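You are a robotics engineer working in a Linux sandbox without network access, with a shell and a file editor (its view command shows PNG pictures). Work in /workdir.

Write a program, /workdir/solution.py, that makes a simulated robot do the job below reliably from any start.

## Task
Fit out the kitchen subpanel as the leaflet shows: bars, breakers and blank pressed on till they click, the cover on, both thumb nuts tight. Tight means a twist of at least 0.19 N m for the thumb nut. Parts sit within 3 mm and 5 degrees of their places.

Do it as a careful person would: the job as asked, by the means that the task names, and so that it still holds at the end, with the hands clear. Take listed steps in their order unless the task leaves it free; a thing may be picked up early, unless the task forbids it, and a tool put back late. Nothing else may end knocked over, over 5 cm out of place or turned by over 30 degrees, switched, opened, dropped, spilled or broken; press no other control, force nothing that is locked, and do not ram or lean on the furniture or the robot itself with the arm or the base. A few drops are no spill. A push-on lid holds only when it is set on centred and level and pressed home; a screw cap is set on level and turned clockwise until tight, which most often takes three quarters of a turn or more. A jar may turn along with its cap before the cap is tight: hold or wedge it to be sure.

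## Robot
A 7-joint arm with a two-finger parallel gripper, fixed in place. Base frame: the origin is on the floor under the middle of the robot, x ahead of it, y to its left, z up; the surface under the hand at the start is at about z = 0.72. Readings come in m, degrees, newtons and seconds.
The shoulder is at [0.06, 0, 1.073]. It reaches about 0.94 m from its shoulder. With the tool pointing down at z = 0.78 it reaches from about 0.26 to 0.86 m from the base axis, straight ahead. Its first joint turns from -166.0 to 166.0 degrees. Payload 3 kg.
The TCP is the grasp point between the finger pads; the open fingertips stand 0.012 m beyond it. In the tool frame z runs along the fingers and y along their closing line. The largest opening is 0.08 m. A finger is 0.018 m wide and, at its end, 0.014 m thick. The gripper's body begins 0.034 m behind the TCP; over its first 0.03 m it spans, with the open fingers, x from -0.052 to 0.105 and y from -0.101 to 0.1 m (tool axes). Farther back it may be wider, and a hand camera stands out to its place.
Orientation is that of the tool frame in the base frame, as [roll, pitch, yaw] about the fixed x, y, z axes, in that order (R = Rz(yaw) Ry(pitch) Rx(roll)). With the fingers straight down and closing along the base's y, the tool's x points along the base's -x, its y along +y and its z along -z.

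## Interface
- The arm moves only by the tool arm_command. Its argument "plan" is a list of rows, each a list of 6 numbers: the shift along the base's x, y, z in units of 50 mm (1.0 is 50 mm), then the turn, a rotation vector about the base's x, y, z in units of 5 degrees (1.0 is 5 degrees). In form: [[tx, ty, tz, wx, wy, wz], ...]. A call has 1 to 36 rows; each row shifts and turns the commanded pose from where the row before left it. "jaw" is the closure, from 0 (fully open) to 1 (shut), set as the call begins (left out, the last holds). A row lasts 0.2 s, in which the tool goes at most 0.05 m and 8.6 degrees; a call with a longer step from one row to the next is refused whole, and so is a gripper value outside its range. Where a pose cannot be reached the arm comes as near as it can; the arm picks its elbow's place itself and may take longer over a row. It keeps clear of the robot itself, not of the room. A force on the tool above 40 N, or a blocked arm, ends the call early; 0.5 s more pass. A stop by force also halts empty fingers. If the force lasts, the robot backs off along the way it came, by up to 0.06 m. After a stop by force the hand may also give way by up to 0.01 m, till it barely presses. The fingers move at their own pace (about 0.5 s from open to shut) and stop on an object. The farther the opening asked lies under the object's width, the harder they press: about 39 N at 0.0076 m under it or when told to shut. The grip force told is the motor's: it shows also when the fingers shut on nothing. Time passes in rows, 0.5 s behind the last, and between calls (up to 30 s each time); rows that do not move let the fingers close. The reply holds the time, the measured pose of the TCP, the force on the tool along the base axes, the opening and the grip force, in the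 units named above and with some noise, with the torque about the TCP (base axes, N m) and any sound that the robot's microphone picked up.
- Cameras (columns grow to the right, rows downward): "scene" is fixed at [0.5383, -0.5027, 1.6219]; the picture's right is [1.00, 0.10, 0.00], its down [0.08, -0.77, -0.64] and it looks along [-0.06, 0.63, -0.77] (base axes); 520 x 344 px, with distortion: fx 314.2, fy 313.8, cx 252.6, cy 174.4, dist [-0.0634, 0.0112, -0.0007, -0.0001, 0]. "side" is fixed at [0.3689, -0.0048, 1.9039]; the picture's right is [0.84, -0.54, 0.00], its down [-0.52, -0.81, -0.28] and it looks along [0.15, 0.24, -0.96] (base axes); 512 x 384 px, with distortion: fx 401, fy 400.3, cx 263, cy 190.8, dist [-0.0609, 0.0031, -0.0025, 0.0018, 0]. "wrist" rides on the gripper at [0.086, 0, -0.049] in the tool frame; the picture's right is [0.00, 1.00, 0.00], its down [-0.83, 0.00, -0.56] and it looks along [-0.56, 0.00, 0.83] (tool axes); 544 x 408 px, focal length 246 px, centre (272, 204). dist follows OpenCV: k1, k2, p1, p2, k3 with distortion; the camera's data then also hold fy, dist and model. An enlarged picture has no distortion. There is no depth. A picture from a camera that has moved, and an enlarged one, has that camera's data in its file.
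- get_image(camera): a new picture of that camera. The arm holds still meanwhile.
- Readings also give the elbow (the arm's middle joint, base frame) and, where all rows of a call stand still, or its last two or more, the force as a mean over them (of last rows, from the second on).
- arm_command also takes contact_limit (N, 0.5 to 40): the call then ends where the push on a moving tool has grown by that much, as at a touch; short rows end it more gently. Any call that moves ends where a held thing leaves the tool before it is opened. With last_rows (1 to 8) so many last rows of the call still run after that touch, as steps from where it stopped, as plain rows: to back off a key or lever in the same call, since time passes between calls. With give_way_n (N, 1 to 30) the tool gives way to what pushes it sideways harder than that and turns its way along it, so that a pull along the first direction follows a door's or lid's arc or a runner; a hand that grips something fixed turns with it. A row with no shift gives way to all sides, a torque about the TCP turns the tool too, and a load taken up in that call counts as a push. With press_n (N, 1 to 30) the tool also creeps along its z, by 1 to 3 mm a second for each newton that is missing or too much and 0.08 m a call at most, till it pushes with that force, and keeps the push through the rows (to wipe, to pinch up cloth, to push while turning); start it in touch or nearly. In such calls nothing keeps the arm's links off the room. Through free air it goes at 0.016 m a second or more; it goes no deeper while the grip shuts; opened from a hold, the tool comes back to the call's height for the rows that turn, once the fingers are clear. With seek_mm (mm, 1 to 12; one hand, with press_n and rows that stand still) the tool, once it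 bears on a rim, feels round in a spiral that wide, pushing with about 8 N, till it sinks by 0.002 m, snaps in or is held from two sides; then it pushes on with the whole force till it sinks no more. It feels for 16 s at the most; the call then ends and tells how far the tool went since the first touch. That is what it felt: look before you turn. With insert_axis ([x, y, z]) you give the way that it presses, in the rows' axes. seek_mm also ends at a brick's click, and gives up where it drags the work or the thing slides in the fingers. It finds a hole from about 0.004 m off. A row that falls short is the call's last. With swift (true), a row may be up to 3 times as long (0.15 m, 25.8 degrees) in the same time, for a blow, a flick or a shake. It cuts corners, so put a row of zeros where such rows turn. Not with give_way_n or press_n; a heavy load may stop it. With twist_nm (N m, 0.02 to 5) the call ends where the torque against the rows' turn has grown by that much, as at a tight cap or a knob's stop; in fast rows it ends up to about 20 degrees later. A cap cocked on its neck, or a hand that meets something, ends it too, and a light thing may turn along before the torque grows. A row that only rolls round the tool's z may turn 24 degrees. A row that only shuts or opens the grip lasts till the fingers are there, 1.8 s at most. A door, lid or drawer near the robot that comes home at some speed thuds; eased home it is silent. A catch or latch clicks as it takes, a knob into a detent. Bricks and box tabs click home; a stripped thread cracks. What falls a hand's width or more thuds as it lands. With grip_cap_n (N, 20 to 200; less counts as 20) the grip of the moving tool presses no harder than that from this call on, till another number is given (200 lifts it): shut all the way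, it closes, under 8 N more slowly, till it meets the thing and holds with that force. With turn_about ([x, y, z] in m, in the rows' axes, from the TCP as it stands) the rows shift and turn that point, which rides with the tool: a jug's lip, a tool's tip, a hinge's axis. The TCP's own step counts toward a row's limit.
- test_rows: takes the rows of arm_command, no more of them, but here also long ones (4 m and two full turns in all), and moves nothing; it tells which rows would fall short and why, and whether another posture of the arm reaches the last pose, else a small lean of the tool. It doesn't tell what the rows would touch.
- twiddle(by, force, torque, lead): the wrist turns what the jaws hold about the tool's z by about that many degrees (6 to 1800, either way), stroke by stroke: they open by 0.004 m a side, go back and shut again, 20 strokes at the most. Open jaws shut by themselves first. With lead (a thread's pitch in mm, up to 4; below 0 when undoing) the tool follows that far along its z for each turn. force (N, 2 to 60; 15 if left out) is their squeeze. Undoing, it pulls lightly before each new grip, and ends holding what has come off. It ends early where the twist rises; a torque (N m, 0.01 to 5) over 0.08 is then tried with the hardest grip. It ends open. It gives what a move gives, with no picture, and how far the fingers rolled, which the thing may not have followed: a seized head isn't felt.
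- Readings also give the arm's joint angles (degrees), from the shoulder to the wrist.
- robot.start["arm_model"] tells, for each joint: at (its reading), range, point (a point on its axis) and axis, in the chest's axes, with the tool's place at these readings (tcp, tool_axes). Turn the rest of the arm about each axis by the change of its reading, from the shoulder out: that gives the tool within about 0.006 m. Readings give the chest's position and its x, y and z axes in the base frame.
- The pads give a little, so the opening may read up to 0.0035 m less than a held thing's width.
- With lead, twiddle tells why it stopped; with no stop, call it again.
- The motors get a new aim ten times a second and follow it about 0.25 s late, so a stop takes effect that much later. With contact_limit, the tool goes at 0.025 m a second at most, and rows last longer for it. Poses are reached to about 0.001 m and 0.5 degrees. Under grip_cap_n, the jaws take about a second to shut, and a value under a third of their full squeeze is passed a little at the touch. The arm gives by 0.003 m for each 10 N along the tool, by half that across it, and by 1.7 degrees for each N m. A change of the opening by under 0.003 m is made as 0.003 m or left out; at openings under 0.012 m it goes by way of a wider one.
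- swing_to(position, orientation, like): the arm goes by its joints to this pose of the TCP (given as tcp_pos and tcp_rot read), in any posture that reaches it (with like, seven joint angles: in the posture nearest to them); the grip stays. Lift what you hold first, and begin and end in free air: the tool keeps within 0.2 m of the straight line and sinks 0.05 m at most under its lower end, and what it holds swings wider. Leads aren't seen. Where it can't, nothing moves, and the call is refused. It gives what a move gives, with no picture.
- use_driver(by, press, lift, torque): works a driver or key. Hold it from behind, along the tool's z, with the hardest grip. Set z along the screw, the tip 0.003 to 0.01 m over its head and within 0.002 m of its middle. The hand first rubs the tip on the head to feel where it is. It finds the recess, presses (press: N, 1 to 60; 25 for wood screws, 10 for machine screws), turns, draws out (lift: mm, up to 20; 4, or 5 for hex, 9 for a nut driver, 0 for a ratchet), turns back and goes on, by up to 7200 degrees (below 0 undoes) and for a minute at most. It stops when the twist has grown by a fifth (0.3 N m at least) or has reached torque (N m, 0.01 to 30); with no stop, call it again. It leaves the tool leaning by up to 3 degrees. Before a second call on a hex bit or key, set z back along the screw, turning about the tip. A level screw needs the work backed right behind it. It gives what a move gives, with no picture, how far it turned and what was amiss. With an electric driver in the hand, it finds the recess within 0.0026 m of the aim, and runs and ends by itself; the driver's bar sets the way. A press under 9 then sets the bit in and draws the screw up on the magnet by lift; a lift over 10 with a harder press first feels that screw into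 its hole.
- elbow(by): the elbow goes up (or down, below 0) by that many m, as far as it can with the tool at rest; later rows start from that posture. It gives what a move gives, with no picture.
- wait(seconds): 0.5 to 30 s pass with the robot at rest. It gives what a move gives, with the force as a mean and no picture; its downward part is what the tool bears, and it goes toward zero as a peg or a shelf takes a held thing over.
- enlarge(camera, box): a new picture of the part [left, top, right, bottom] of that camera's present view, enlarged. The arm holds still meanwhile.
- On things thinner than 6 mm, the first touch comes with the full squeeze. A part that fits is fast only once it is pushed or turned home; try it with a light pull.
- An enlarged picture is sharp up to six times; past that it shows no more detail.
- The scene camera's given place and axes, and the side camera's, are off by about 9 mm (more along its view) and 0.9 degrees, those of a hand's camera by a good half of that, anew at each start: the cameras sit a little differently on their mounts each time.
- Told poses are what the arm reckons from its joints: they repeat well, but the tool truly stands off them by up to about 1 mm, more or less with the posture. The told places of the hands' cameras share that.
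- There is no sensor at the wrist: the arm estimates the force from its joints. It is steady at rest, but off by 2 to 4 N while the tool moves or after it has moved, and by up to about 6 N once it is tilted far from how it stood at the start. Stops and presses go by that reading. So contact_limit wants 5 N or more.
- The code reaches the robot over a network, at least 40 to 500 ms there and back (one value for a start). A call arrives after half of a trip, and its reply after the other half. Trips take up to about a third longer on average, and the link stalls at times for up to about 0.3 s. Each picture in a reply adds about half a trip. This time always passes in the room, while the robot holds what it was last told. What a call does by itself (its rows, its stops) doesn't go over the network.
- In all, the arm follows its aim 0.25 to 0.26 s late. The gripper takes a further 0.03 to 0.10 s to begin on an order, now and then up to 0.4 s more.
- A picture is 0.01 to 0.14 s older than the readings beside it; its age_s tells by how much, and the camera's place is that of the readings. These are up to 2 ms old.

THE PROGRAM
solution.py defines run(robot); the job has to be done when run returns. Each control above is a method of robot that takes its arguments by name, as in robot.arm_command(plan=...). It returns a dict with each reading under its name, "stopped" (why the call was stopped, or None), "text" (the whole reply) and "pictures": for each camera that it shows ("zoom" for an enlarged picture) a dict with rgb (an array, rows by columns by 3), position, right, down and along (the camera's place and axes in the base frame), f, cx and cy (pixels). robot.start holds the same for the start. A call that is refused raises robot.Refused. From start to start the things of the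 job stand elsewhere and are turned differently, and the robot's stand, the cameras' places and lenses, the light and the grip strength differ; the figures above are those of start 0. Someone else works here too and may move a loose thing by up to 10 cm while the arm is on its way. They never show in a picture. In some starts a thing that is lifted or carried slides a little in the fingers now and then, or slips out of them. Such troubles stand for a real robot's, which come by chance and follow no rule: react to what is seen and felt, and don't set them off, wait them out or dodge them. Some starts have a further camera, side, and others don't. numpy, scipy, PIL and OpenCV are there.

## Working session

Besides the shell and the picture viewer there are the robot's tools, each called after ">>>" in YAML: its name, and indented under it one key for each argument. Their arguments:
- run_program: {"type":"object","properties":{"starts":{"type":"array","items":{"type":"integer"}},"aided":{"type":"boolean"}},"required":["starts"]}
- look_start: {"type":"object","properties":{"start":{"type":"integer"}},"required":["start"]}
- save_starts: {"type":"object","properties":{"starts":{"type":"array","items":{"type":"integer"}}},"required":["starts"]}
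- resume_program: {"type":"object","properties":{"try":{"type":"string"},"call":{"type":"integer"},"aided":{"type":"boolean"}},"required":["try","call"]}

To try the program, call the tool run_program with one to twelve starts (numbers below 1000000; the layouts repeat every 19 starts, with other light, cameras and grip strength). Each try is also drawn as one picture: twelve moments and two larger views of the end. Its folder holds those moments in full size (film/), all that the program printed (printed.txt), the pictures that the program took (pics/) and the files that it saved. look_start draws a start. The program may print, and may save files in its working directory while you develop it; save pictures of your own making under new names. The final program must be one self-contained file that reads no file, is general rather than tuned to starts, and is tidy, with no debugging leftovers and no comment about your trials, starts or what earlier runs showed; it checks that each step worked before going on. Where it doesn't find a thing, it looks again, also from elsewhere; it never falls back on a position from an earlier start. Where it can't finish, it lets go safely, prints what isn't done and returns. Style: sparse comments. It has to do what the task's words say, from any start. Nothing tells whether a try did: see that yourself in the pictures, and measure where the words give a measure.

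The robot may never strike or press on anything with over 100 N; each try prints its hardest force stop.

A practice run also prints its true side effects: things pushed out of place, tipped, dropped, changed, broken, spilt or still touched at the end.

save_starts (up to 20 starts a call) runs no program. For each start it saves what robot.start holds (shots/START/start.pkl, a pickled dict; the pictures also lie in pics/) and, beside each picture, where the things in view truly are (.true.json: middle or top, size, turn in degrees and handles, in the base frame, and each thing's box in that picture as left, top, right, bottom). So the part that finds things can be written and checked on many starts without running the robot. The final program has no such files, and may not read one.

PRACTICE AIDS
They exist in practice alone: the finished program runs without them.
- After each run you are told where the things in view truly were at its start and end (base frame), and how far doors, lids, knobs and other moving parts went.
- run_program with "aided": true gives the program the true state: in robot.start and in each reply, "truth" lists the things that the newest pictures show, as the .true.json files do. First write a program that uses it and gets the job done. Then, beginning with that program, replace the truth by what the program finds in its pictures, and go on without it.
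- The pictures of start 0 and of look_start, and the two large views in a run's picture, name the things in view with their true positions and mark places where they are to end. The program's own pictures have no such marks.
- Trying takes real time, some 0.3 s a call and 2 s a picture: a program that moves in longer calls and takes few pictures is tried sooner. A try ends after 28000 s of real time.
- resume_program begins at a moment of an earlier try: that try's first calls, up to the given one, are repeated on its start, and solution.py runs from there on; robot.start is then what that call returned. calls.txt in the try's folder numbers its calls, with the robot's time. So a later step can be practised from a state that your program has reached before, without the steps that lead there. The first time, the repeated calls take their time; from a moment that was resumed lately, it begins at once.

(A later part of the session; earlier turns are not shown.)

```bash
cd /workdir && cat src/e_arm.py src/f_world.py
```

```text
# ---------------------------------------------------------------- the arm

OPEN, SHUT = 0.08, 0.0


class Trouble(Exception):
    """A step that did not work out."""


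class NoWay(Trouble):
    """A move that was not begun."""


class Linkage:
    """The arm's joints. Postures are sought with the elbow on top."""

    def __init__(self, reading):
        model = reading['arm_model']
        chest = frame(np.array(reading['chest axes']).T, reading['chest position'])
        self.at, self.points = np.array(model['at']), apply(chest, model['point'])
        self.axes = unit(np.array(model['axis']) @ chest[:3, :3].T)
        self.tool = chest @ frame(Rotation.from_matrix(np.array(model['tool_axes']).T).as_matrix(), model['tcp'])
        self.shoulder = self.points[0]
        self.limits = np.array(model['range']) + [1.5, -1.5]
        self.easy = self.limits + np.array([[7], [7], [110], [2], [60], [2.5], [4]]) * [1, -1]
        self.easy[3, 0] = 36

    def forward(self, q):
        """Tool poses, joint places and joint axes for rows of joint angles."""
        q = np.atleast_2d(q)
        T, points, axes = np.tile(np.eye(4), (len(q), 1, 1)), [], []
        for point, axis, angle in zip(self.points, self.axes, np.radians(q - self.at).T):
            points.append(T[:, :3, :3] @ point + T[:, :3, 3])
            axes.append(T[:, :3, :3] @ axis)
            K = np.cross(np.eye(3), axis)
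            step = np.tile(np.eye(4), (len(q), 1, 1))
            step[:, :3, :3] += np.sin(angle)[:, None, None] * K + (1 - np.cos(angle))[:, None, None] * (K @ K)
            step[:, :3, 3] = point - step[:, :3, :3] @ point
            T = T @ step
        return T @ self.tool, np.stack(points, 1), np.stack(axes, 1)

    def solve(self, poses, start=None):
        """Joint angles for tool poses, and which they reach: well within the joints' ranges, or else from start on."""
        poses = np.reshape(poses, (-1, 4, 4))
        q = np.tile([0.0, 20, 0, 110, 0, 55, 0] if start is None else start, (len(poses), 1))
        limits = self.easy if start is None else self.limits
        if start is None:
            q[:, 0] = heading((poses[:, :3, 3] - 0.2 * poses[:, :3, 2] - self.shoulder).T)
            q[:, 6] = wrap(q[:, 0] - heading(poses[:, :3, 1].T) + 135) - 45
        for _ in range(25):
            tool, points, axes = self.forward(q)
            turn = Rotation.from_matrix(poses[:, :3, :3] @ tool[:, :3, :3].transpose(0, 2, 1)).as_rotvec()
            error = np.c_[poses[:, :3, 3] - tool[:, :3, 3], 0.3 * turn]
            J = np.concatenate([np.cross(axes, tool[:, None, :3, 3] - points), 0.3 * axes], 2)
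            J[:, 2] *= 0.5
            step = J @ np.linalg.solve(J.transpose(0, 2, 1) @ J + 2e-4 * np.eye(6), error[..., None])
            step[:, 2] *= 0.5
            q = (q + np.degrees(step[..., 0]).clip(-12, 12)).clip(*limits.T)
        return q, np.linalg.norm(error, axis=1) < 0.5 * MM

    def strain(self, postures):
        """How far (degrees) postures come within 20 degrees of the ends of the joints' ranges."""
        return (20 - np.minimum(postures - self.limits[:, 0], self.limits[:, 1] - postures)).clip(0).sum(-1)

    def bearing(self, point):
        return heading(point - self.shoulder)


class Arm:
    """The robot's controls, in terms of tool poses."""

    def __init__(self, robot):
        self.robot, self.linkage, self.mount = robot, Linkage(robot.start), np.eye(4)
        self.snaps = self.pops = 0
        self.note(robot.start)
        self.aim = self.tool
        picture = robot.start['pictures']['wrist']
        self.camera = inv(self.tool) @ View(picture, self.tool, self.gap, self.mount).told
        self.frame_size = np.array(picture['rgb'].shape[1::-1])
        self.focal = picture['f']

    def note(self, reply):
        self.reply = reply
        self.tool = frame(Rotation.from_euler('xyz', reply['tcp_rot'], degrees=True).as_matrix(), reply['tcp_pos'])
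        self.q, self.gap = np.array(reply['joint angles']), reply['finger_gap']
        self.force = np.array(reply.get('mean force', reply['wrist_force']))
        heard = ''.join(line for line in reply['text'].splitlines() if line.startswith('heard'))
        self.snaps, self.pops = self.snaps + heard.count('snap'), self.pops + heard.count('pop')
        if reply['stopped']:
            self.aim = self.tool
        return reply['stopped']

    def command(self, rows, **options):
        try:
            return self.note(self.robot.arm_command(plan=rows, **options))
        except self.robot.Refused as refusal:
            self.aim = self.tool
            raise Trouble(f'a move was refused ({refusal})')

    def follow(self, poses, stride=0.035, roll=7.0, rest=0, gap=None, **options):
        """Sets the jaws to gap and goes through the poses in straight lines. Gives the reason if it is stopped."""
        rows = []
        if gap is not None:
            rows, options['jaw'] = [[0.0] * 6] * 3, float(np.clip(1 - gap / OPEN, 0, 1))
        for T in poses:
            move = T[:3, 3] - self.aim[:3, 3]
            swing = Rotation.from_matrix(T[:3, :3] @ self.aim[:3, :3].T).as_rotvec(degrees=True)
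            only_rolls = np.linalg.norm(move) < 1e-6 and np.linalg.norm(np.cross(swing, T[:3, 2])) < 1e-3
            count = int(max(np.linalg.norm(move) / stride, np.linalg.norm(swing) / (roll if only_rolls else 7))) + 1
            rows += [np.r_[move / 0.05 / count, swing / 5 / count].tolist()] * count
            self.aim = T
        rows += [[0.0] * 6] * rest
        for i in range(0, len(rows), 36):
            if self.command(rows[i:i + 36], **options):
                break
        return self.reply['stopped']

    def feel(self, goal, limit, near):
        """Goes to goal unless it touches. The force is an estimate, so a touch that is not near goal is tried again."""
        for extra in (0, 5):
            if not self.follow([goal], contact_limit=limit + extra) or apart(self.tool, goal)[0] < near:
                break
        return self.reply['stopped']

    def swing(self, goal, posture):
        """Goes to a pose with all joints turning evenly, in stages."""
        stages = int((abs(posture - self.q) / [45, 45, 45, 60, 90, 90, 170]).max()) + 1
        path = np.linspace(self.q, posture, stages + 1)[1:]
        for q, T in zip(path, list(self.linkage.forward(path)[0][:-1]) + [goal]):
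            angles = Rotation.from_matrix(T[:3, :3]).as_euler('xyz', degrees=True)
            try:
                reply = self.robot.swing_to(position=T[:3, 3].tolist(), orientation=angles.tolist(), like=q.tolist())
                self.aim = T
                self.note(reply)
            except self.robot.Refused:
                self.follow(self.linkage.forward(np.linspace(self.q, q, 12)[1:])[0])
            if self.reply['stopped']:
                break
        return self.reply['stopped']

    def press(self, force, **options):
        """Pushes straight down. The arm gives under the push, so its aim then lies below it."""
        if not self.command([[0.0] * 6] * 6, press_n=force, insert_axis=[0, 0, -1], **options):
            self.aim = raised(self.tool, -max(0.0, self.force[2]) * 0.3 * MM)

    def jaws(self, gap):
        self.follow([], gap=gap)

    def pinch_softly(self):
        """Lets the hand centre itself on a thing that may be jammed, before the jaws shut fully."""
        self.command([[0.0] * 6] * 8, jaw=1.0, grip_cap_n=20, give_way_n=8)
        self.aim = self.tool
        self.command([[0.0] * 6], grip_cap_n=200)

    def gaze(self, target, distance, yaw, tilt=0.0, roll=0.0):
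        """The tool pose from which the camera looks at target."""
        T = spin(EZ, yaw) @ spin(EY, tilt) @ spin(EX, roll) @ DOWN
        return shift(*(target - apply(T @ self.camera, [0, 0, distance]))) @ T

    def view(self, around=None):
        """A picture; enlarged to just hold the points around, if these are given."""
        zoom = 1.0
        if around is not None:
            local = apply(inv(self.tool @ self.camera @ self.mount), around)
            uv = (self.focal * local[:, :2] / local[:, 2:].clip(0.01) + self.frame_size / 2).clip(0, self.frame_size)
            zoom = min(4.0, (self.frame_size / (np.ptp(uv, axis=0) + 1)).min())
        if zoom < 1.2:
            picture = self.robot.get_image(camera='wrist')['pictures']['wrist']
        else:
            half = self.frame_size / zoom / 2
            middle = ((uv.min(0) + uv.max(0)) / 2).clip(half, self.frame_size - half)
            corners = np.r_[middle - half, middle + half].round().astype(int).tolist()
            picture = self.robot.enlarge(camera='wrist', box=corners)['pictures']['zoom']
        view = View(picture, self.tool, self.gap, self.mount)
        view.tool = self.tool = view.told @ inv(self.camera)
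        return view


# ---------------------------------------------------------------- what stands on the bench

CLEAR = 22 * MM


class Thing:
    """A part is astray while it is not known to lie on the bench in one of its usual ways."""

    def __init__(self, kind, pose, astray=False):
        self.kind, self.pose, self.astray = kind, pose, astray
        self.fitted = self.confirmed = self.steady = False

    @property
    def centre(self):
        return apply(self.pose, self.kind.shape.centre)

    @property
    def rest(self):
        return int(np.argmax([R[2, :3] @ self.pose[2, :3] for R in self.kind.rests]))


class Obstacles:
    """Tells how much room the hand, a held part and the arm have."""

    def __init__(self, bodies, panel):
        self.points = np.vstack([apply(T, shape.cloud) for shape, T in bodies])
        self.tree, self.to_bench = cKDTree(self.points), inv(panel)

    def room(self, shape, T, most):
        near = self.points[self.tree.query_ball_point(apply(T, shape.centre), shape.radius + most)]
        return shape.distance(apply(inv(T), near), most)

    def overhead(self, shape, T):
        """Height over the bench, or distance from the wall if that is less."""
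        corners = apply(self.to_bench @ T, shape.corners)
        return min(corners[:, 2].min(), BENCH[1, 1] - corners[:, 1].max())

    def hand_room(self, tool, gap, most):
        """The fingers may come close to the bench."""
        rooms = [self.room(shape, T, most) for shape, T in fingers(tool, gap) + [(PALM, tool)]]
        low = min(self.overhead(shape, T) for shape, T in fingers(tool, gap))
        return min(rooms + [self.overhead(PALM, tool), most if low > MM else low - MM])

    def arm_room(self, joints):
        """For the joint places of one posture."""
        balls = np.vstack([np.linspace(joints[3], joints[4], 7), (joints[4] + joints[6]) / 2])
        local = apply(self.to_bench, balls)
        nearest = self.tree.query(balls, distance_upper_bound=0.2)[0]
        return np.min([nearest, local[:, 2], BENCH[1, 1] - local[:, 1]]) - 0.075


class Mover:
    """Knows where things are and takes the arm between them."""

    def __init__(self, robot):
        self.arm = Arm(robot)
        self.linkage = self.arm.linkage
        self.panel, self.things = None, []
        self.held, self.in_hand, self.width = None, None, 0.0
        self.wood, self.missed_at, self.phantoms, self.bad_spots, self.dropped = None, [], [], [], set()
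        self.let_downs = collections.Counter()

    @property
    def ground(self):
        return self.panel[2, 3]

    def bodies(self, *without):
        rest = [t for t in self.things if t is not self.held and t not in without]
        return [(PANEL.bulk, self.panel)] + [(t.kind.bulk, t.pose) for t in rest]

    def obstacles(self, *without):
        return Obstacles(self.bodies(*without) + [(STAND, UPRIGHT), (PRONGS, self.panel)], self.panel)

    def leeway(self, obstacles, tool, joints, most):
        """How much room the hand, what it holds and the arm have, up to most."""
        rooms = [obstacles.hand_room(tool, self.arm.gap, most), obstacles.arm_room(joints)]
        if self.held:
            shape, T = self.held.kind.bulk, tool @ self.in_hand
            rooms += [obstacles.room(shape, T, most), obstacles.overhead(shape, T)]
        return min(rooms)

    def is_free(self, obstacles, first, last, margin):
        """Whether the joints can turn evenly from one posture to another."""
        path = np.linspace(first, last, int(abs(last - first).max() / 3) + 2)
        tools, joints, _ = self.linkage.forward(path)
        return all(self.leeway(obstacles, T, j, margin) >= margin for T, j in zip(tools, joints))

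    def ladder(self, obstacles, T, start=None):
        """The poses above T that the hand can rise to in a straight line, as (pose, posture, room)."""
        out, best = unit((T[:3, 3] - self.linkage.shoulder) * [1, 1, 0]), []
        lifts = np.arange(0, max(self.ground + 0.3 - T[2, 3], 0.05), 0.025)
        for slope in (0, 0.25, -0.25, 0.5, -0.5):
            poses = [shift(*(lift * (EZ + slope * out))) @ T for lift in lifts]
            postures, reached = self.linkage.solve(poses, start)
            reached[0] |= start is not None
            rungs = []
            for pose, posture, joints, fine in zip(poses, postures, self.linkage.forward(postures)[1], reached):
                room = self.leeway(obstacles, pose, joints, CLEAR)
                if not fine or (rungs and room < min(rungs[0][2] - 2 * MM, CLEAR / 2)):
                    break
                rungs.append((pose, posture, room))
            best = max(best, rungs, key=lambda way: len(way) - 1.5 * (way is rungs and slope != 0))
            if len(best) >= min(len(lifts), 6):
                break
        return best

    def overhead(self, posture):
        """A posture high over the bench, turned like the given one."""
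        tool = self.linkage.forward(posture)[0][0]
        return np.array([self.linkage.bearing(tool[:3, 3]), -12, 0, 126, 0, 66, posture[6]])

    def detours(self, first, last):
        """Lists of postures by which to go over the things between two postures."""
        over = [self.overhead(first), self.overhead(last)]
        yield from ([np.mean(over + [first, last], 0)], [np.mean(over, 0)], over)
        for shoulder, elbow in ((-10, -12), (-4, -20), (-14, 0)):
            lift = np.array([0, shoulder, 0, elbow, 0, 0, 0])
            yield from ([first + lift, np.mean(over, 0)], [np.mean(over, 0), last + lift], [first + lift, *over, last + lift])

    def route(self, goal):
        """Where to rise to, the postures to pass through, and where to come down from."""
        obstacles = self.obstacles()
        ladders = self.ladder(obstacles, self.arm.aim, self.arm.q), self.ladder(obstacles, goal)
        if not all(ladders):
            raise NoWay('the place is out of reach')
        for margin in (CLEAR, CLEAR / 2, CLEAR / 5):
            ups, downs = ([rung for rung in rungs if rung[2] >= margin] for rungs in ladders)
            if not (ups and downs):
                continue
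            heights = self.ground + np.array([0, 0.1, 0.13, 0.16, 0.19, 0.23, 0.28])
            pairs = [[min(rungs, key=lambda rung: abs(rung[0][2, 3] - z)) for rungs in (ups, downs)] for z in heights]
            tried = []
            for up, down in pairs:
                if (id(up), id(down)) not in tried and self.is_free(obstacles, up[1], down[1], margin):
                    return up[0], [down[1]], down[0]
                tried.append((id(up), id(down)))
            for up, down in (pairs[3], pairs[-1]):
                for via in self.detours(up[1], down[1]):
                    path = [up[1]] + via + [down[1]]
                    if all(self.is_free(obstacles, a, b, margin) for a, b in zip(path, path[1:])):
                        return up[0], path[1:], down[0]
        raise NoWay('there is no free way')

    def travel(self, goal):
        """Up, across and down to goal, no higher than is needed."""
        arm = self.arm
        start, postures, end = self.route(goal)
        stopped = apart(start, arm.aim)[0] > MM and arm.follow([start])
        for posture, T in zip(postures, list(self.linkage.forward(postures)[0][:-1]) + [end]):
            stopped = stopped or arm.swing(T, posture)
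        stopped = stopped or (apart(end, goal)[0] > 0.1 * MM and arm.follow([goal]))
        if stopped or apart(arm.tool, goal)[0] > 5 * MM:
            raise Trouble(f'the arm did not arrive ({stopped})')
```

```bash
cd /workdir && cat src/g_look.py
```

```text
# ---------------------------------------------------------------- looking

WIDE_SURVEY = 0.36, np.arange(-0.5, 0.52, 0.25), (-0.07, 0.18)
CLOSE_SURVEY = 0.25, np.arange(-0.5, 0.52, 0.16), (-0.15, 0.02, 0.18, 0.34)


class Looker(Mover):
    """Finds the panel and the parts."""

    empty_panel = ()

    def view(self, around=None):
        view = self.arm.view(around)
        view.maps = tone_maps(view.rgb, self.wood)
        return view

    def sweep(self, height, tilt):
        """Pictures of all that lies before the robot, taken from well above it."""
        arm, views = self.arm, []
        bearings = [-75, -45, -15, 15, 45, 75, 100]
        for bearing in bearings[::-1] if self.linkage.bearing(arm.tool[:3, 3]) > 12 else bearings:
            T = spin(EZ, bearing) @ spin(EY, tilt) @ DOWN
            eye = self.linkage.shoulder + apply(spin(EZ, bearing), [0.42, 0, height])
            T[:3, 3] = eye - apply(T, arm.camera[:3, 3])
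            arm.swing(T, self.linkage.solve(T)[0][0])
            views.append(arm.view())
        self.wood = bench_colour(np.vstack([v.rgb[::3, ::3].reshape(-1, 3) for v in views]), 60)
        for view in views:
            view.maps = tone_maps(view.rgb, self.wood)
        return views

    def panel_views(self):
        """Close views of the panel from several sides."""
        middle, front = apply(self.panel, [0, 0, 0.03]), heading(self.panel[:3, 1])
        ways = [(-120, 0, 0), (-85, 25, 0), (-45, -8, 12), (0, 32, 0), (0, -12, 0), (45, 5, -15), (85, 25, 0), (125, 0, 0)]
        poses = [self.arm.gaze(middle, 0.25, front + yaw, tilt, roll) for yaw, tilt, roll in ways]
        views = []
        for T, reached in zip(poses, self.linkage.solve(poses)[1]):
            if reached:
                with contextlib.suppress(NoWay):
                    self.travel(T)
                    views.append(self.view(apply(self.panel, PANEL.shape.corners)))
        return views

    def measure_panel(self, views):
        """The row of slots repeats, so the fit is begun at several places along it."""
        guesses = [fit(views, PANEL.shape, self.panel @ shift(x=d * MM), slack(20, 5, 0.5, 5), (10, 6, 4, 3))[0]
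                   for d in (0, -18, 18, -36, 36, -56, 56)]
        guesses.sort(key=lambda T: -likeness(views, PANEL, T, (), ground=T[2, 3])[0])
        told = [v.told for v in views]
        for guess in guesses:
            level = shift(*guess[:2, 3], self.ground) @ spin(EZ, heading(guess[:, 0]))
            T, agreement = calibrate(views, PANEL.shape, level)
            if agreement > 0.68:
                self.panel = T
                return True
            self.arm.mount[:] = np.eye(4)
            for view, U in zip(views, told):
                view.told = U
        return False

    def find_panel(self):
        """Finds the panel and, by it, where the camera truly sits. Gives the views taken."""
        level = 0.72
        for height, tilt in ((0.15, 12), (0.10, 24), (0.20, 2)):
            far = self.sweep(height, tilt)
            for _, self.panel in seek(far, PANEL, [], level, 2):
                if apply(inv(self.panel), self.linkage.shoulder)[1] > 0:
                    self.panel = self.panel @ shift(y=0.04) @ spin(EZ, 180)
                self.things = [Thing(LEAFLET, find_leaflet(far, self.panel))]
                near = self.panel_views()
                if len(near) > 3 and self.measure_panel(near):
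                    self.measure_wood(far)
                    self.empty_panel = near
                    self.things = [Thing(LEAFLET, find_leaflet(far, self.panel))]
                    return far
        self.panel = None
        raise Trouble('the panel is not to be found')

    def measure_wood(self, views):
        spots = [(x, y, 0) for x in np.arange(-0.6, 0.6, 0.02) for y in np.arange(-0.18, 0.2, 0.02) if abs(x) > 0.2]
        pixels = []
        for view in views:
            uv = view.project(apply(self.panel, spots))
            column, row = uv[view.inside(uv, 2)].astype(int).T
            pixels.append(view.rgb[row, column])
        self.wood = bench_colour(np.vstack(pixels), 25)
        for view in views:
            view.maps = tone_maps(view.rgb, self.wood)

    def vantage(self, target, distance, thing=None, unlike=()):
        """A pose from which the camera sees target freely, from above if it can, or else from another side."""
        arm, obstacles, others = self.arm, self.obstacles(), self.bodies(thing)
        ways = list(itertools.product((1, 1.25, 1.6), range(0, 360, 30), (34, 22, 10, -2, -14)))
        poses = [arm.gaze(target, distance * k, yaw, tilt) for k, yaw, tilt in ways]
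        postures, reached = self.linkage.solve(poses)
        costs = np.array([60 * k - 0.7 * tilt for k, _, tilt in ways]) + 0.07 * abs(postures - arm.q).sum(1)
        costs += self.linkage.strain(postures)
        eyes = np.array([apply(T, arm.camera[:3, 3]) for T in poses])
        for view in unlike:
            costs += 60 * (unit(eyes - target) @ unit(view.pose[:3, 3] - target) > 0.9)
        joints = self.linkage.forward(postures)[1]
        marks = target[None] if thing is None else apply(thing.pose, thing.kind.shape.spots[::5])
        best, least = None, np.inf
        for i in np.argsort(costs):
            if reached[i] and costs[i] < least and self.leeway(obstacles, poses[i], joints[i], 0.03) >= 0.03:
                hidden = np.any([shape.hides(apply(inv(T), marks), apply(inv(T), eyes[i])) for shape, T in others], 0)
                if costs[i] + 80 * hidden.mean() < least:
                    best, least = poses[i], costs[i] + 80 * hidden.mean()
        if best is None:
            raise NoWay('there is no place to look from')
        return best

    def survey(self, distance, xs, ys):
        views = []
        for i, x in enumerate(xs):
            for y in ys[::-1] if i % 2 else ys:
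                with contextlib.suppress(NoWay):
                    self.travel(self.vantage(apply(self.panel, [x, y, 0.01]), distance))
                    views.append(self.view())
        return views

    def on_bench(self, place):
        spot = apply(inv(self.panel), place)[:2]
        return (spot > BENCH[0] - 0.01).all() and (spot < BENCH[1] - [-0.01, 0.05]).all()

    def squared(self, kind, T):
        """A nut is taken as square to the panel, so that it can be gripped along the walls."""
        return T @ spin(EZ, heading((inv(T) @ self.panel)[:, 0])) if kind is NUT else T

    def lacking(self):
        return [kind for kind, count in STOCK.items() if sum(t.kind is kind for t in self.things) < count]

    def on_cover(self, place):
        return any((abs(apply(inv(t.pose), place)) < COVER.shape.hi + 0.008)[:2].all() for t in self.things if t.kind is COVER)

    def may_be_at(self, kind, place):
        return self.on_bench(place) and all(
            sort is not kind or np.linalg.norm(false - place) > 0.6 * kind.shape.radius for sort, false in self.phantoms)

    def take_stock(self, views, least):
        """Adds the parts that are still lacking, as far as the views show them on the bare bench."""
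        for kind in self.lacking():
            wanted = STOCK[kind] - sum(t.kind is kind for t in self.things)
            for _, T in seek(views, kind, self.bodies(), self.ground, wanted, lambda p: self.may_be_at(kind, p) and not self.on_cover(p)):
                near = showing(views, apply(T, kind.shape.centre), self.bodies(), 4) or views
                score, T = polish(near, kind, T, self.bodies(), self.ground)
                if score > least:
                    self.things.append(Thing(kind, self.squared(kind, T), kind in self.dropped))

    def hunt(self, views, tries):
        """Follows up the tones of the lacking parts, wherever and however these may lie."""
        for kind in self.lacking():
            places = [p for p in tone_places(views, kind, self.bodies(), self.ground) if self.may_be_at(kind, p)][:tries]
            for place in [self.panel[:3, 3]] * (kind in BARS and kind in self.dropped) + places:
                thing = Thing(kind, shift(*place - hub(kind)), True)
                with contextlib.suppress(NoWay):
                    if kind in self.lacking() and self.examine(thing):
                        self.things.append(thing)
                    elif kind in self.lacking():
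                        self.phantoms.append((kind, place))

    def over_panel(self, place):
        return (abs(apply(inv(self.panel), place)) < PANEL.shape.hi)[:2].all()

    def panel_again(self):
        """The views of the empty panel, each with a new one from the same place."""
        pairs = []
        self.arm.jaws(OPEN)
        for earlier in self.empty_panel:
            with contextlib.suppress(NoWay):
                self.travel(earlier.tool)
                pairs.append((earlier, self.view(apply(self.panel, PANEL.shape.corners))))
        return pairs

    def examine(self, thing):
        """Close looks from several sides at a part that may lie anyhow. Tells whether it is there."""
        kind, others, views = thing.kind, self.bodies(thing), []
        place = apply(thing.pose, hub(kind))
        if kind in BARS and self.over_panel(place):
            pairs = self.panel_again()
            strength, line = new_bar(pairs, self.panel, others)
            stray = Stray([view for _, view in pairs], kind, others, self.ground)
            finds = [stray.bar_along(line)] if strength > 0.45 else []
        else:
            around = place + box(1, 1, 0.5).corners / MM * (kind.shape.radius + 0.025)
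            for _ in range(3):
                self.travel(self.vantage(place, 0.34 if kind is COVER else 0.19, thing, views))
                views.append(self.view(around))
            places = [p for p in tone_places(views, kind, others, self.ground)
                      if np.linalg.norm(p - place) < kind.shape.radius + 0.02]
            stray = Stray(views, kind, others, self.ground)
            finds = map(stray.best, places[:2])
        for score, T in finds:
            if score > (0.6 if kind.tone in (DARK, GREY) and views else 0.45):
                U = nearest_rest(kind, T, self.ground)
                thing.steady = not views or np.linalg.norm(apply(T, kind.shape.centre) - thing.centre) < 3 * MM
                usual = (apart(T, U)[1] < 4 and abs(kind.lowest(T) - self.ground) < 3 * MM
                         or stray.rate(U, slack(10, 1, 0.1, 10))[0] > score - 0.03 and apart(T, U)[0] < 4 * MM)
                thing.astray = not usual or (kind is not COVER and self.on_cover(apply(T, kind.shape.centre)))
                if thing.astray:
                    T = self.squared(kind, T) if abs(T[2, 2]) > 0.9 else T @ spin(EZ, heading(T[2]) * (kind is NUT))
                    thing.pose = raised(T, max(0.0, self.ground - kind.lowest(T)))
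                else:
                    thing.pose = self.squared(kind, U)
                thing.confirmed = True
                return True
        return False

    def share_shown(self, view, thing):
        """How much of a thing the view should show."""
        spots = apply(thing.pose, thing.kind.shape.spots)
        return (view.inside(view.project(spots), 5) & ~view.blocked(spots, self.bodies(thing))).mean()

    def recheck(self, view, *known):
        """Forgets the loose things that are not where the view should show them, and looks for them in it."""
        gone = []
        for thing in self.things:
            if (thing.kind in STOCK and not (thing.fitted or thing.astray) and thing is not self.held and thing not in known
                    and self.share_shown(view, thing) > (0.5 if thing.kind is COVER else 0.85)):
                score, T = settle([view], thing.kind, thing.pose, self.bodies(thing), self.ground, (3, 1.5, 1))
                if score < 0.42:
                    gone.append(thing)
                elif score > 0.7 and np.linalg.norm(thing.centre - view.pose[:3, 3]) < 0.3:
                    thing.pose = T
        for thing in gone:
            self.forget(thing)
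        if gone:
            self.take_stock([view], 0.6)

    def forget(self, thing):
        self.things.remove(thing)
        self.missed_at.append(thing.centre)

    def search(self, kind):
        """Looks for a part of this kind, and for any that has just gone missing: nearby, then all over the bench."""
        lost = bool(self.missed_at)
        while self.lacking() and self.missed_at:
            place, views = self.missed_at.pop(), []
            for distance in (0.3, 0.25):
                with contextlib.suppress(NoWay):
                    if self.lacking():
                        self.travel(self.vantage(place * [1, 1, 0] + (self.ground + 0.01) * EZ, distance, unlike=views))
                        views.append(self.view())
                        self.recheck(views[-1])
                        self.take_stock(views, 0.58)
            self.hunt(views, 2)
        self.missed_at = []
        for survey, least, tries in ((WIDE_SURVEY, 0.6, 2), (CLOSE_SURVEY, 0.52, 5)):
            if not self.loose(kind) or (lost and self.lacking()):
                views = self.survey(*survey)
                self.take_stock(views, least)
                self.hunt(views, tries)
        if not all([self.inspect(t) for t in self.things[:] if t.astray and not t.confirmed]):
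            self.search(kind)
        if not self.loose(kind):
            self.phantoms = []
            raise Trouble(f'the {kind.name} is not to be found')

    def loose(self, kind):
        return [t for t in self.things if t.kind is kind and not t.fitted]

    def inspect(self, thing):
        """A close look at a thing. Tells whether it is there; if not, it is forgotten."""
        if self.examine(thing) if thing.astray else self.measure(thing):
            return True
        self.forget(thing)
        self.phantoms.append((thing.kind, thing.centre))
        return False

    def measure(self, thing):
        """Finds just where a part lies on the bench, and checks on its neighbours."""
        kind, close = thing.kind, []
        for least in (0.72, 0.62, 0.56):
            self.travel(self.vantage(thing.centre, 0.3 if kind is COVER else 0.2, thing, close))
            wide = self.view()
            self.recheck(wide, thing)
            others = self.bodies(thing)
            score, T = polish([wide], kind, thing.pose, others, self.ground)
            if score < 0.7:
                for _, U in seek([wide], kind, others, self.ground, 1, lambda p: self.on_bench(p) and np.linalg.norm(p - thing.centre) < 0.3):
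                    score, T = max((score, T), polish([wide], kind, U, others, self.ground), key=lambda f: f[0] + 0.05 * (f[1] is T))
            if score > 0.5 and np.linalg.norm(apply(T, kind.shape.centre) - thing.centre) > 0.03:
                thing.pose, close = T, []
                continue
            around = apply(T, kind.shape.centre) + box(1, 1, 0.4).corners / MM * (kind.shape.radius + 0.012)
            close.append(wide if kind is COVER else self.view(around))
            score, T = polish(close, kind, T, others, self.ground)
            if score > 0.55:
                thing.pose = self.squared(kind, T)
            if score > least:
                thing.confirmed = True
                return True
        return False
```

```bash
cd /workdir && cat src/h_grips.py; cat x_lib.py x_trace.py x_all.py x_exa.py x_slip.py
```

```text
# ---------------------------------------------------------------- ways to hold the parts

class Grip:
    """The tool's pose in a part's frame, the part's width between the pads, and how little the grip is liked."""

    def __init__(self, pose, width, cost, final=False, play=13):
        self.pose, self.width, self.cost, self.final = pose, width * MM, cost, final
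        self.gap = min(OPEN, self.width + play * MM)
        self.lay = self.rank = self.path = self.push = None


def suiting(grips, rest, slant=0.2, headroom=4 * MM):
    """The grips with which the hand keeps off the bench when the part lies like this."""
    rows = np.reshape([rest[2] @ grip.pose for grip in grips], (-1, 4))
    closing = abs(rows[:, 1])
    palm = (rows[:, :3] @ PALM.corners.T).min(1, initial=1) + rows[:, 3]
    tips = (np.c_[rows[:, 0], -closing, rows[:, 2]] @ FINGER.corners.T).min(1, initial=1) + rows[:, 3]
    tips -= closing * np.array([grip.gap for grip in grips]) / 2
    return list(itertools.compress(grips, (closing < slant) & (rows[:, 2] < -0.15) & (tips > 1.4 * MM) & (palm > headroom)))


def pinch(point, closing, back, width, cost=0.0, final=False):
    """The hand at point (mm) with its wrist toward back, both ways round."""
    return [Grip(frame(np.c_[np.cross(back, y), y, -back], np.array(point) * MM), width, cost, final)
            for y in (closing, -closing)]


def leaning(up, toward, degrees):
    return up * np.cos(np.radians(degrees)) + toward * np.sin(np.radians(degrees))


def fingertip(degrees):
    """How far (mm) a leaning finger reaches below the TCP."""
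    return 12 * np.cos(np.radians(degrees)) + 9.5 * abs(np.sin(np.radians(degrees)))


def breaker_grips(kind):
    half, grips = kind.shape.hi[0] / MM, []
    grips += pinch((0, 0, 59.2), EY, EZ, 44, final=True)
    for s in (1, -1):
        for a in (22, 36, 46, 54, 62, 70, 77, 90):
            for x, cost in ((half - 7, 0), (half + 1, 12))[:1 + (a > 60)]:
                grips += pinch((s * x, 0, 47 + fingertip(a)), EY, leaning(EZ, s * EX, a), 44, cost + abs(a - 60) / 6)
        for a, (y, top), (depth, cost) in itertools.product((0, -18, 18, -35, 35), ((14, 60), (33, 45.4), (-33, 45.4)),
                                                            ((19, 5), (11, 14))):
            y = y if top == 60 else np.sign(y) * (23.5 + fingertip(90 - abs(a)) * (a * y > 0) + (9.5 + abs(a) / 5) * (a * y <= 0))
            grips += pinch((s * (half - depth + fingertip(a)), y, top / 2), EZ, leaning(s * EX, EY, a), top, cost + abs(a) / 4)
        for a, z in itertools.product((0, -16, 16), (22, 11)):
            grips += pinch((s * (half - 17 + fingertip(a)), 0, z), EY, leaning(s * EX, EZ, a), 75.6, 40 + abs(a) / 4 - z / 4)
    for a in (0, -20, 20, -38, 38):
        grips += pinch((0, 0, 55), EX, leaning(EZ, EY, a), 2 * half, 5 + abs(a) / 4)
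    return grips


def bar_grips():
    grips = []
    for x, a in itertools.product((0, -22, 22, -42, 42), (0, -20, 20, -36, 36)):
        cost = abs(x) / 4 + abs(a) / 4
        grips += pinch((x, 0, 12 + fingertip(a)), EY, leaning(EZ, EX, a), 11.6, cost, x == a == 0)
        for grip in pinch((x, fingertip(a) - 5, 10.5), EZ, leaning(EY, EX, a), 21.5, cost):
            grip.pose = shift(z=10.5 * MM) @ spin(EX, -9.6) @ shift(z=-10.5 * MM) @ grip.pose
            grips.append(grip)
    return grips


def nut_grips():
    grips = []
    for yaw, (a, low) in itertools.product(range(0, 180, 15), ((0, 7), (0, 10), (-22, 4), (22, 4), (-38, 2), (38, 2))):
        side, closing = apply(spin(EZ, yaw), [EX, EY])
        back = leaning(EZ, side, a)
        point = side * 3 * back.dot(side) + EZ * (low + fingertip(a))
        grips += pinch(point, closing, back, 26, low + abs(a) / 4 + (yaw % 45 > 0), a == 0)
    return grips


def blank_grips():
    grips = []
    for a, (low, cost) in itertools.product((0, -20, 20, -36, 36), ((9, 0), (15, 8))):
        grips += pinch((a / 7, 0, low + fingertip(a)), EY, leaning(EZ, EX, a), 33.4, cost + abs(a) / 4, a == 0)
        grips += pinch((0, 0, low + fingertip(a)), EX, leaning(EZ, EY, a), 9.8, cost + abs(a) / 4)
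    return grips


def cover_grips():
    return [grip for x, y, a in itertools.product((0, -16, 16), (-50, 50), (0, -15, 15, -30, 30))
            for grip in pinch((x, y, 27), EY, leaning(EZ, EX, a), 10, abs(x) / 2 + abs(a) / 4, True)]


def roll_path(along, flip):
    """Tool poses, in the frame of a lying bar, by which one pad's edge rolls it onto its base."""
    rest, edge, gap = GROUND_BAR.rests[1], 4.5, ROLL_GAP
    hinge = shift(along, apply(rest, [0, -7.75 * MM, 9 * MM])[1] + 9 * MM)
    a = np.radians(np.arange(0, 51, 5))
    arc = [(-2.6 - edge, 16.0), (-1.3 - edge, 15.8)]
    arc += list(zip(15.5 * np.sin(a) - edge * np.cos(a), 15.5 * np.cos(a) + edge * np.sin(a)))
    arc += [(11.5, 13.5), (14, 14.5), (17, 16)]
    hand = spin(EX, 8) @ shift(0, -gap / 2, 12 * MM) @ spin(EZ, flip) @ DOWN
    return [inv(rest) @ hinge @ shift(0, y * MM, (z - 2.3) * MM) @ hand for y, z in arc]


ROLL_GAP = 23 * MM
ROLLS = []
for offset, turn in itertools.product((0, -18, 18, -32, 32), (0, 180)):
    ROLLS.append(Grip(roll_path(offset * MM, turn)[7], 23, abs(offset) / 2))
    ROLLS[-1].path = roll_path(offset * MM, turn)


@functools.cache
def grips_at(kind, rest):
    """The grips that can be taken on a part in one of its rests."""
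    makers = {NUT: nut_grips, BLANK: blank_grips, COVER: cover_grips, GROUND_BAR: bar_grips, NEUTRAL_BAR: bar_grips}
    if not hasattr(kind, 'grips'):
        kind.grips = makers[kind]() if kind in makers else breaker_grips(kind)
    return sorted(suiting(kind.grips, kind.rests[rest]), key=lambda grip: grip.cost)


@functools.cache
def awkward_grips_at(kind, rest):
    """Askew and shallow grips that do for getting a part out of a tight place."""
    shape, grips = kind.bulk, []
    pad = np.array([(x, 0, z) for x in np.linspace(-7.5, 7.5, 6) for z in np.linspace(-6.5, 10.5, 7)]) * MM
    for grip in grips_at(kind, rest):
        if (kind.rests[rest] @ grip.pose)[2, 2] > -0.9 or (kind is NUT and grip.cost > 7) or grip.gap == OPEN:
            continue
        for x, up, pitch, roll in itertools.product((0, -6, 6), (0, 3, 6), (0, -5, 5, -9, 9, -14, 14), (0, -9, 9)):
            pose = grip.pose @ shift(x * MM, 0, -up * MM) @ spin(EY, pitch) @ spin(EX, roll)
            overlap = min((shape.depth(apply(pose, pad + [0, 0, s * grip.width * np.sin(np.radians(roll)) / 2])) < 0).sum()
                          for s in (1, -1))
            other = Grip(pose, grip.width / MM, 40 - overlap + abs(roll) + abs(pitch) / 3 + abs(x))
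            if overlap >= 9 and suiting([other], kind.rests[rest]) and all(
                    body.distance(apply(inv(T), shape.cloud), MM) >= MM for body, T in fingers(pose, grip.width + 7 * MM)):
                grips.append(other)
    return sorted(grips, key=lambda grip: grip.cost)


def lays(kind, middle):
    """Ways to set a part down, as (rank, risk, pose): in a rest, or swayed so little that it drops into it."""
    lifts = (0, 8, 16, 24, 32) if kind in BARS + (BLANK,) else (0,)
    for (i, rest), axis in itertools.product(enumerate(kind.rests + kind.odd_rests), (EX, -EX, EY, -EY)):
        rank = min(i, len(kind.rests)) + (rest[2, 2] < -0.9)
        poses = [kind.grounded(spin(axis, sway) @ rest) for sway in range(0, 60, 5)]
        rises = np.diff([apply(T, middle)[2] for T in poses]) > 0
        for (k, T), lift in itertools.product(enumerate(poses[:9]), lifts):
            if k == 0 or rises[:k + 2].all():
                yield rank, 2.5 * k + lift, raised(T, lift * MM)


def pinches_round(points, closing, steps):
    """The grips, closing along an axis, whose pads meet enough of a part's surface points (mm)."""
    for angle in range(0, 360, 10):
        back = apply(spin(closing, angle), EX if closing is EZ else EZ)
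        across = np.cross(back, closing)
        x, y, z = ((points - points.mean(0)) @ np.c_[across, closing, back]).T
        for u, w in itertools.product(np.arange(-5, 6) * steps[0], np.arange(-1, 11) * steps[1]):
            swept, held = y[(abs(x - u) < 11) & (z > w - 13.5)], y[(abs(x - u) < 9.5) & (abs(z - w + 2) < 10)]
            if len(held) and z.max() < w + 30 and np.ptp(swept) < min(np.ptp(held) + 3, 77):
                touch = min((held < held.min() + 0.7).sum(), (held > held.max() - 0.7).sum())
                if touch >= 10:
                    point = points.mean(0) + u * across + w * back + (held.min() + held.max()) / 2 * closing
                    yield from pinch(point, closing, back, np.ptp(held), np.hypot(u, w) / 3 + 200 / touch + 25 * (np.ptp(held) > 70))


def rolled(grip, degrees):
    """A grip with the hand rolled aside; the part comes straight as the fingers close."""
    other = Grip(grip.pose @ shift(z=-abs(degrees) / 6 * MM) @ spin(EX, degrees), grip.width / MM, grip.cost + abs(degrees), play=8)
    other.rank, other.lay = grip.rank, grip.lay
    return other


def shoves(thing, panel):
    """Strokes of the shut fingers that push a part along the level, each told as a grip."""
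    kind, cloud = thing.kind, apply(thing.pose, thing.kind.shape.cloud)
    length = thing.pose[:3, np.argmax(kind.shape.hi - kind.shape.lo)]
    yaws = [heading(v) + quarter for v in (length, panel[:, 0]) for quarter in range(0, 360, 90)]
    heights = cloud[:, 2].min() + 3 * MM, min(cloud[:, 2].min() + 20 * MM, cloud[:, 2].max() - 6 * MM)
    for way, yaw, tilt, z, aside in itertools.product(yaws[:4], yaws, (0, -18, 18), heights, (0, -0.3, 0.3)):
        ahead, across = apply(spin(EZ, way), [EX, EY])
        middle = thing.centre + aside * np.ptp(cloud @ across) * across
        T = shift(*middle[:2], z + (fingertip(tilt) * MM)) @ spin(EZ, yaw) @ spin(EY, tilt) @ DOWN
        behind = (cloud - middle)[abs((cloud - middle) @ across) < 0.02] @ ahead
        tip = (apply(T, box(10, 16, (-8, 12)).corners) - middle) @ ahead
        T = shift(*ahead * (behind.min() - tip.max() - 2 * MM)) @ T
        for distance in (0.03, 0.055):
            shove = Grip(inv(thing.pose) @ T, 0, 30 * abs(aside) + abs(tilt) / 6 + abs(wrap(way - yaw, 180)) / 10, play=0)
            shove.push = ahead * distance
            yield shove


def slips_over(thing, grip):
    """Whether the open fingers get past a part's overhangs as they come down."""
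    cloud = apply(thing.pose, thing.kind.shape.cloud)
    return all(finger.distance(apply(inv(T), cloud), MM) >= MM for height in range(0, 32, 4)
               for finger, T in fingers(backed(thing.pose @ grip.pose, height * MM), grip.gap))


@functools.cache
def any_grips(kind):
    """Grips from all sides, for a part that lies anyhow. Each knows the best way in which it can set the part down."""
    points = np.array([p for solid in kind.shape.solids for p, _ in solid.surface(2 * MM)]) / MM
    steps = (6, 5) if kind in BREAKERS else (8, 2) if kind in BARS else (2.5, 2)
    closings = (EX, EZ) if kind is NUT else (EX, EY, EZ)
    left = cover_grips() if kind is COVER else [grip for axis in closings for grip in pinches_round(points, axis, steps)]
    grips = []
    for rank, risk, lay in sorted(lays(kind, points.mean(0) * MM), key=lambda lay: lay[:2]):
        fitting = set(suiting(left, lay, 0.7 if kind in BARS and rank and kind.lowest(lay) > MM else 0.05, 8.5 * MM))
        for grip, turn in itertools.product([grip for grip in left if grip in fitting], range(0, 180, 30 if kind is NUT else 180)):
            cost = grip.cost + 60 * rank + risk + np.degrees(np.arccos(-(lay @ grip.pose)[2, 2].clip(-1, 1))) / 8
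            grips.append(Grip(spin(EZ, turn) @ grip.pose, grip.width / MM, cost, play=10))
            grips[-1].rank, grips[-1].lay = rank, lay @ spin(EZ, -turn)
        left = [grip for grip in left if grip not in fitting]
    return sorted(grips, key=lambda grip: grip.cost)

import pickle,time
np.set_printoptions(suppress=True,linewidth=160,precision=4)
def tw(T): return (untwist(T)*[1e3,1e3,1e3,57.3,57.3,57.3]).round(1)
def dump(name,views,**k):
    pickle.dump(dict(views=[dict(rgb=v.rgb.astype(np.uint8),f=v.f,middle=v.middle,told=v.told,tool=v.tool,gap=v.gap) for v in views],**k),open(name+'.pkl','wb'))
KINDS={k.name:k for k in list(STOCK)+[LEAFLET]}
def restore(j,s):
    L=pickle.load(open(f'/workdir/lay/{s}.pkl','rb')); j.panel=L['panel']; j.arm.mount[:]=L['mount']; j.wood=L['wood']
    j.things=[Thing(KINDS[n],T) for n,T in L['things']]
def pick(j,name,i=0): return [t for t in j.things if t.kind.name.startswith(name)][i]
def note(*a):
    with open('trace.txt','a') as o: print(*a,file=o)
def trace(cls,name,fmt):
    f=getattr(cls,name)
    def g(self,*a,**k):
        try: r=f(self,*a,**k)
        except Trouble as e:
            note(f'  {name}: TROUBLE {e} n{getattr(self,"arm",self).robot.n}'); raise
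        o=fmt(self,r,*a)
        if o: note(f'  {name}',o,f'n{getattr(self,"arm",self).robot.n}')
        return r
    setattr(cls,name,g)
def where(j,t): return f"{t.kind.name[:3]} {(apply(inv(j.panel),t.centre)[:2]*1e3).round()} rest{t.rest}"
class Counting:
    def __init__(s,r,n=0): s._r=r; s.n=n; s.start=r.start; s.Refused=r.Refused
    def __getattr__(s,k):
        f=getattr(s._r,k)
        def g(**a):
            s.n+=1; r=f(**a)
            with open('log.txt','a') as o: o.write(repr((s.n,k,{x:(len(y) if x=='plan' else np.round(y,3).tolist() if isinstance(y,list) else y) for x,y in a.items()},{x:r.get(x) for x in ('t','tcp_pos','tcp_rot','joint angles','wrist_force','wrist_torque','finger_gap','stopped')},[l for l in r.get('text','').split('\n') if l.startswith('heard') or 'short' in l]))+'\n')
            return r
        return g
def save(j,tag):
    r=j.arm.robot
    pickle.dump(dict(n=r.n,start=r.start,aim=j.arm.aim,panel=j.panel,mount=j.arm.mount,wood=j.wood,things=[(t.kind.name,t.pose,t.fitted) for t in j.things],
        held=j.things.index(j.held) if j.held else None,in_hand=j.in_hand,width=getattr(j,'width',0),local=getattr(j,'local',None)),open(f'ck_{tag}.pkl','wb')); note('checkpoint',tag,r.n)
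def resume(robot,path):
    L=pickle.load(open('/workdir/runs/'+path+'.pkl','rb')); r=Counting(robot,L['n']); r.start=L['start']; j=Fitter(r)
    j.arm.command([[0.0]*6]); j.arm.aim=L['aim']; j.panel=L['panel']; j.arm.mount[:]=L['mount']; j.wood=L['wood']; j.things=[]
    for n,T,f in L['things']: j.things.append(Thing(KINDS[n],T)); j.things[-1].fitted=f
    j.held=None if L['held'] is None else j.things[L['held']]; j.in_hand=L['in_hand']; j.width=L['width']; j.local=L['local']; j.current=None; j.agreement=0
    return j
def extra(a): return [l[:110] for l in a.reply['text'].split('\n') if not l.startswith(('mean','t:','tcp_','wrist_','finger_','grip_','joint','elbow','chest'))]
trace(Looker,'inspect',lambda j,r,t:f'{r} {where(j,t)}')
trace(Looker,'forget',lambda j,r,t:f'{where(j,t)}')
trace(Handler,'take',lambda j,r,t,g:f'tilt {np.degrees(np.arccos(np.clip(-j.arm.tool[2,2],-1,1))):.0f} w {g.width*1e3:.1f} gap {j.arm.gap*1e3:.1f} grip {j.arm.reply["grip_force"]} F {j.arm.force[2]}')
trace(Handler,'set_down',lambda j,r,s:f'tilt {np.degrees(np.arccos(np.clip(-j.arm.tool[2,2],-1,1))):.0f} ag {getattr(j,"agreement",0):.2f} inhand {tw(j.in_hand@j.grip.pose)}')
trace(Handler,'roll',lambda j,r,t,g:'done')
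trace(Fitter,'sight',lambda j,r,s:f'hand {j.agreement:.2f} {tw(j.in_hand@j.grip.pose)} panel {j.panel_agreement:.2f} {tw(inv(j.panel)@j.local)[[0,1,5]]}')
trace(Fitter,'lower_to',lambda j,r,seat,*a:f'touch {j.height_over(seat)*1e3:.1f}')
trace(Arm,'press',lambda a,r,n:f'{n} z {a.tool[2,3]*1e3:.1f} F {a.force[2]} snaps {a.snaps} pops {a.pops}')
trace(Fitter,'nut_height',lambda j,r,h:f'{r*1e3:.1f}')
trace(Fitter,'stroke',lambda j,r,*a:f'{(r[0]*100).round().astype(int)} {(r[1]*1e4-240).round().astype(int)}')
trace(Mover,'route',lambda j,r,g:len(r[1])>1 and f'via {len(r[1])}')

import traceback
_persist=Fitter.persist
def persist(j,action,*a,**k):
    def act(*b):
        try: return action(*b)
        except Trouble as e: note('  !!',e,f'n{j.arm.robot.n}'); raise
        except Exception: note('EXC',traceback.format_exc()); raise
    return _persist(j,act,*a,**k)
Fitter.persist=persist

_run=run
_gb=Fitter.get_bearings
def gb(j):
    _gb(j); note('stock',[where(j,t) for t in j.things],'lacking',[k.name for k in j.lacking()]); save(j,'0'); j.count=0
Fitter.get_bearings=gb
_co=Fitter.carry_out
def co(j,kind,seat):
    note(kind.name); _co(j,kind,seat); j.count+=1; save(j,str(j.count))
Fitter.carry_out=co
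def run(robot):
    import resource
    _run(Counting(robot)); note('cpu',round(time.process_time()),'MB',resource.getrusage(0).ru_maxrss//1024)
import traceback
def overlay(views,kind,T,name):
    ims=[]
    for v in views:
        im=v.rgb[:,:,::-1].copy()
        if T is not None:
            e=Edges(v,kind.shape,T,[])
            for p in v.project(apply(T,kind.shape.points[e.index])): cv2.circle(im,tuple((p*8).astype(int)),6,(255,255,0),-1,cv2.LINE_AA,3)
        ims.append(cv2.resize(im,(400,300),interpolation=cv2.INTER_AREA))
    cv2.imwrite(name,np.hstack(ims))
_ex=Looker.examine
def ex(j,t):
    got=[]; v0=j.view
    j.view=lambda *a:(got.append(v0(*a)),got[-1])[1]
    place=apply(t.pose,hub(t.kind)); others=[(x.kind.name,x.pose,x.fitted) for x in j.things if x is not t]; t0=time.process_time()
    try: r=_ex(j,t)
    finally: del j.view
    n=j.arm.robot.n
    pickle.dump(dict(kind=t.kind.name,place=place,things=others,panel=j.panel,mount=j.arm.mount,wood=j.wood,calls=n,pose=t.pose if r else None),open(f'ex_{n}.pkl','wb'))
    overlay(got,t.kind,t.pose if r else None,f'ex_{n}.png')
    note(f'  examine {r} {where(j,t)} z {(t.centre[2]-j.ground)*1e3:.0f} up {t.pose[2,:3].round(2)} astray {t.astray} cpu {time.process_time()-t0:.0f} n{n}')
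    return r
Looker.examine=ex
trace(Handler,'shove',lambda j,r,t,g:f'{g.push}')
trace(Handler,'way_back',lambda j,r,t,*g:f'rank {r[1].rank} cost {r[1].cost:.0f} w {r[1].width*1e3:.0f}' if r else 'NONE')
trace(Looker,'survey',lambda j,r,*a:f'{len(r)} views')

_lt=Fitter.lower_to
def lt(j,seat,high,low,aside=UPRIGHT):
    a=j.arm; kind=j.held.kind
    if not hasattr(j,'rng'): j.rng=np.random.default_rng(int(abs(j.panel[:2,3]).sum()*1e6)+SEED); j.inj=collections.Counter()
    rng=j.rng
    if j.inj[j.count]<REPEAT.get(kind.name.split()[-1],0) and rng.random()<(CHANCE if kind in BREAKERS+BARS else 2*CHANCE):
        j.inj[j.count]+=1
        mode=rng.choice(['high','low','off'],p=[.35,.2,.45]); goal=j.panel@(aside if kind not in BARS or rng.random()<.7 else UPRIGHT)@seat@inv(j.in_hand); T=raised(goal,high); d=np.zeros(3)
        if mode=='off':
            for _ in range(20):
                d=np.array([rng.uniform(-.09,.09),rng.uniform(-.06,.06),.02+(.045 if kind in (NUT,BLANK) else 0)*rng.random()]); U=shift(*j.panel[:3,:3]@d)@T; q,ok=j.linkage.solve(U)
                if ok[0] and j.leeway(j.obstacles(),U,j.linkage.forward(q)[1][0],.012)>=.012: T=U; break
        j.travel(T)
        if mode=='low': a.follow([raised(goal,low+rng.uniform(0,.02))],contact_limit=8)
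        j.check_hold()
        note('INJECT',kind.name,mode,(d*1e3).round(),f'n{a.robot.n}')
        a.jaws(min(.08,j.width+.008)); a.follow([raised(a.aim,.025)],rest=1); a.jaws(0); j.check_hold()
        note('  still held')
    return _lt(j,seat,high,low,aside)
Fitter.lower_to=lt
_ps=Fitter.persist
Fitter.persist=lambda j,action,*a,attempts=12:_ps(j,action,*a,attempts=attempts)
_se=Looker.search
def se(j,kind):
    try: return _se(j,kind)
    except Trouble as e:
        if 'not to be found' in str(e):
            j.nf=getattr(j,'nf',0)+1
            if j.nf>=2: note('GIVE UP'); raise SystemExit
        raise
Looker.search=se
_r2=run
def run(robot):
    try: _r2(robot)
    except SystemExit: pass
```

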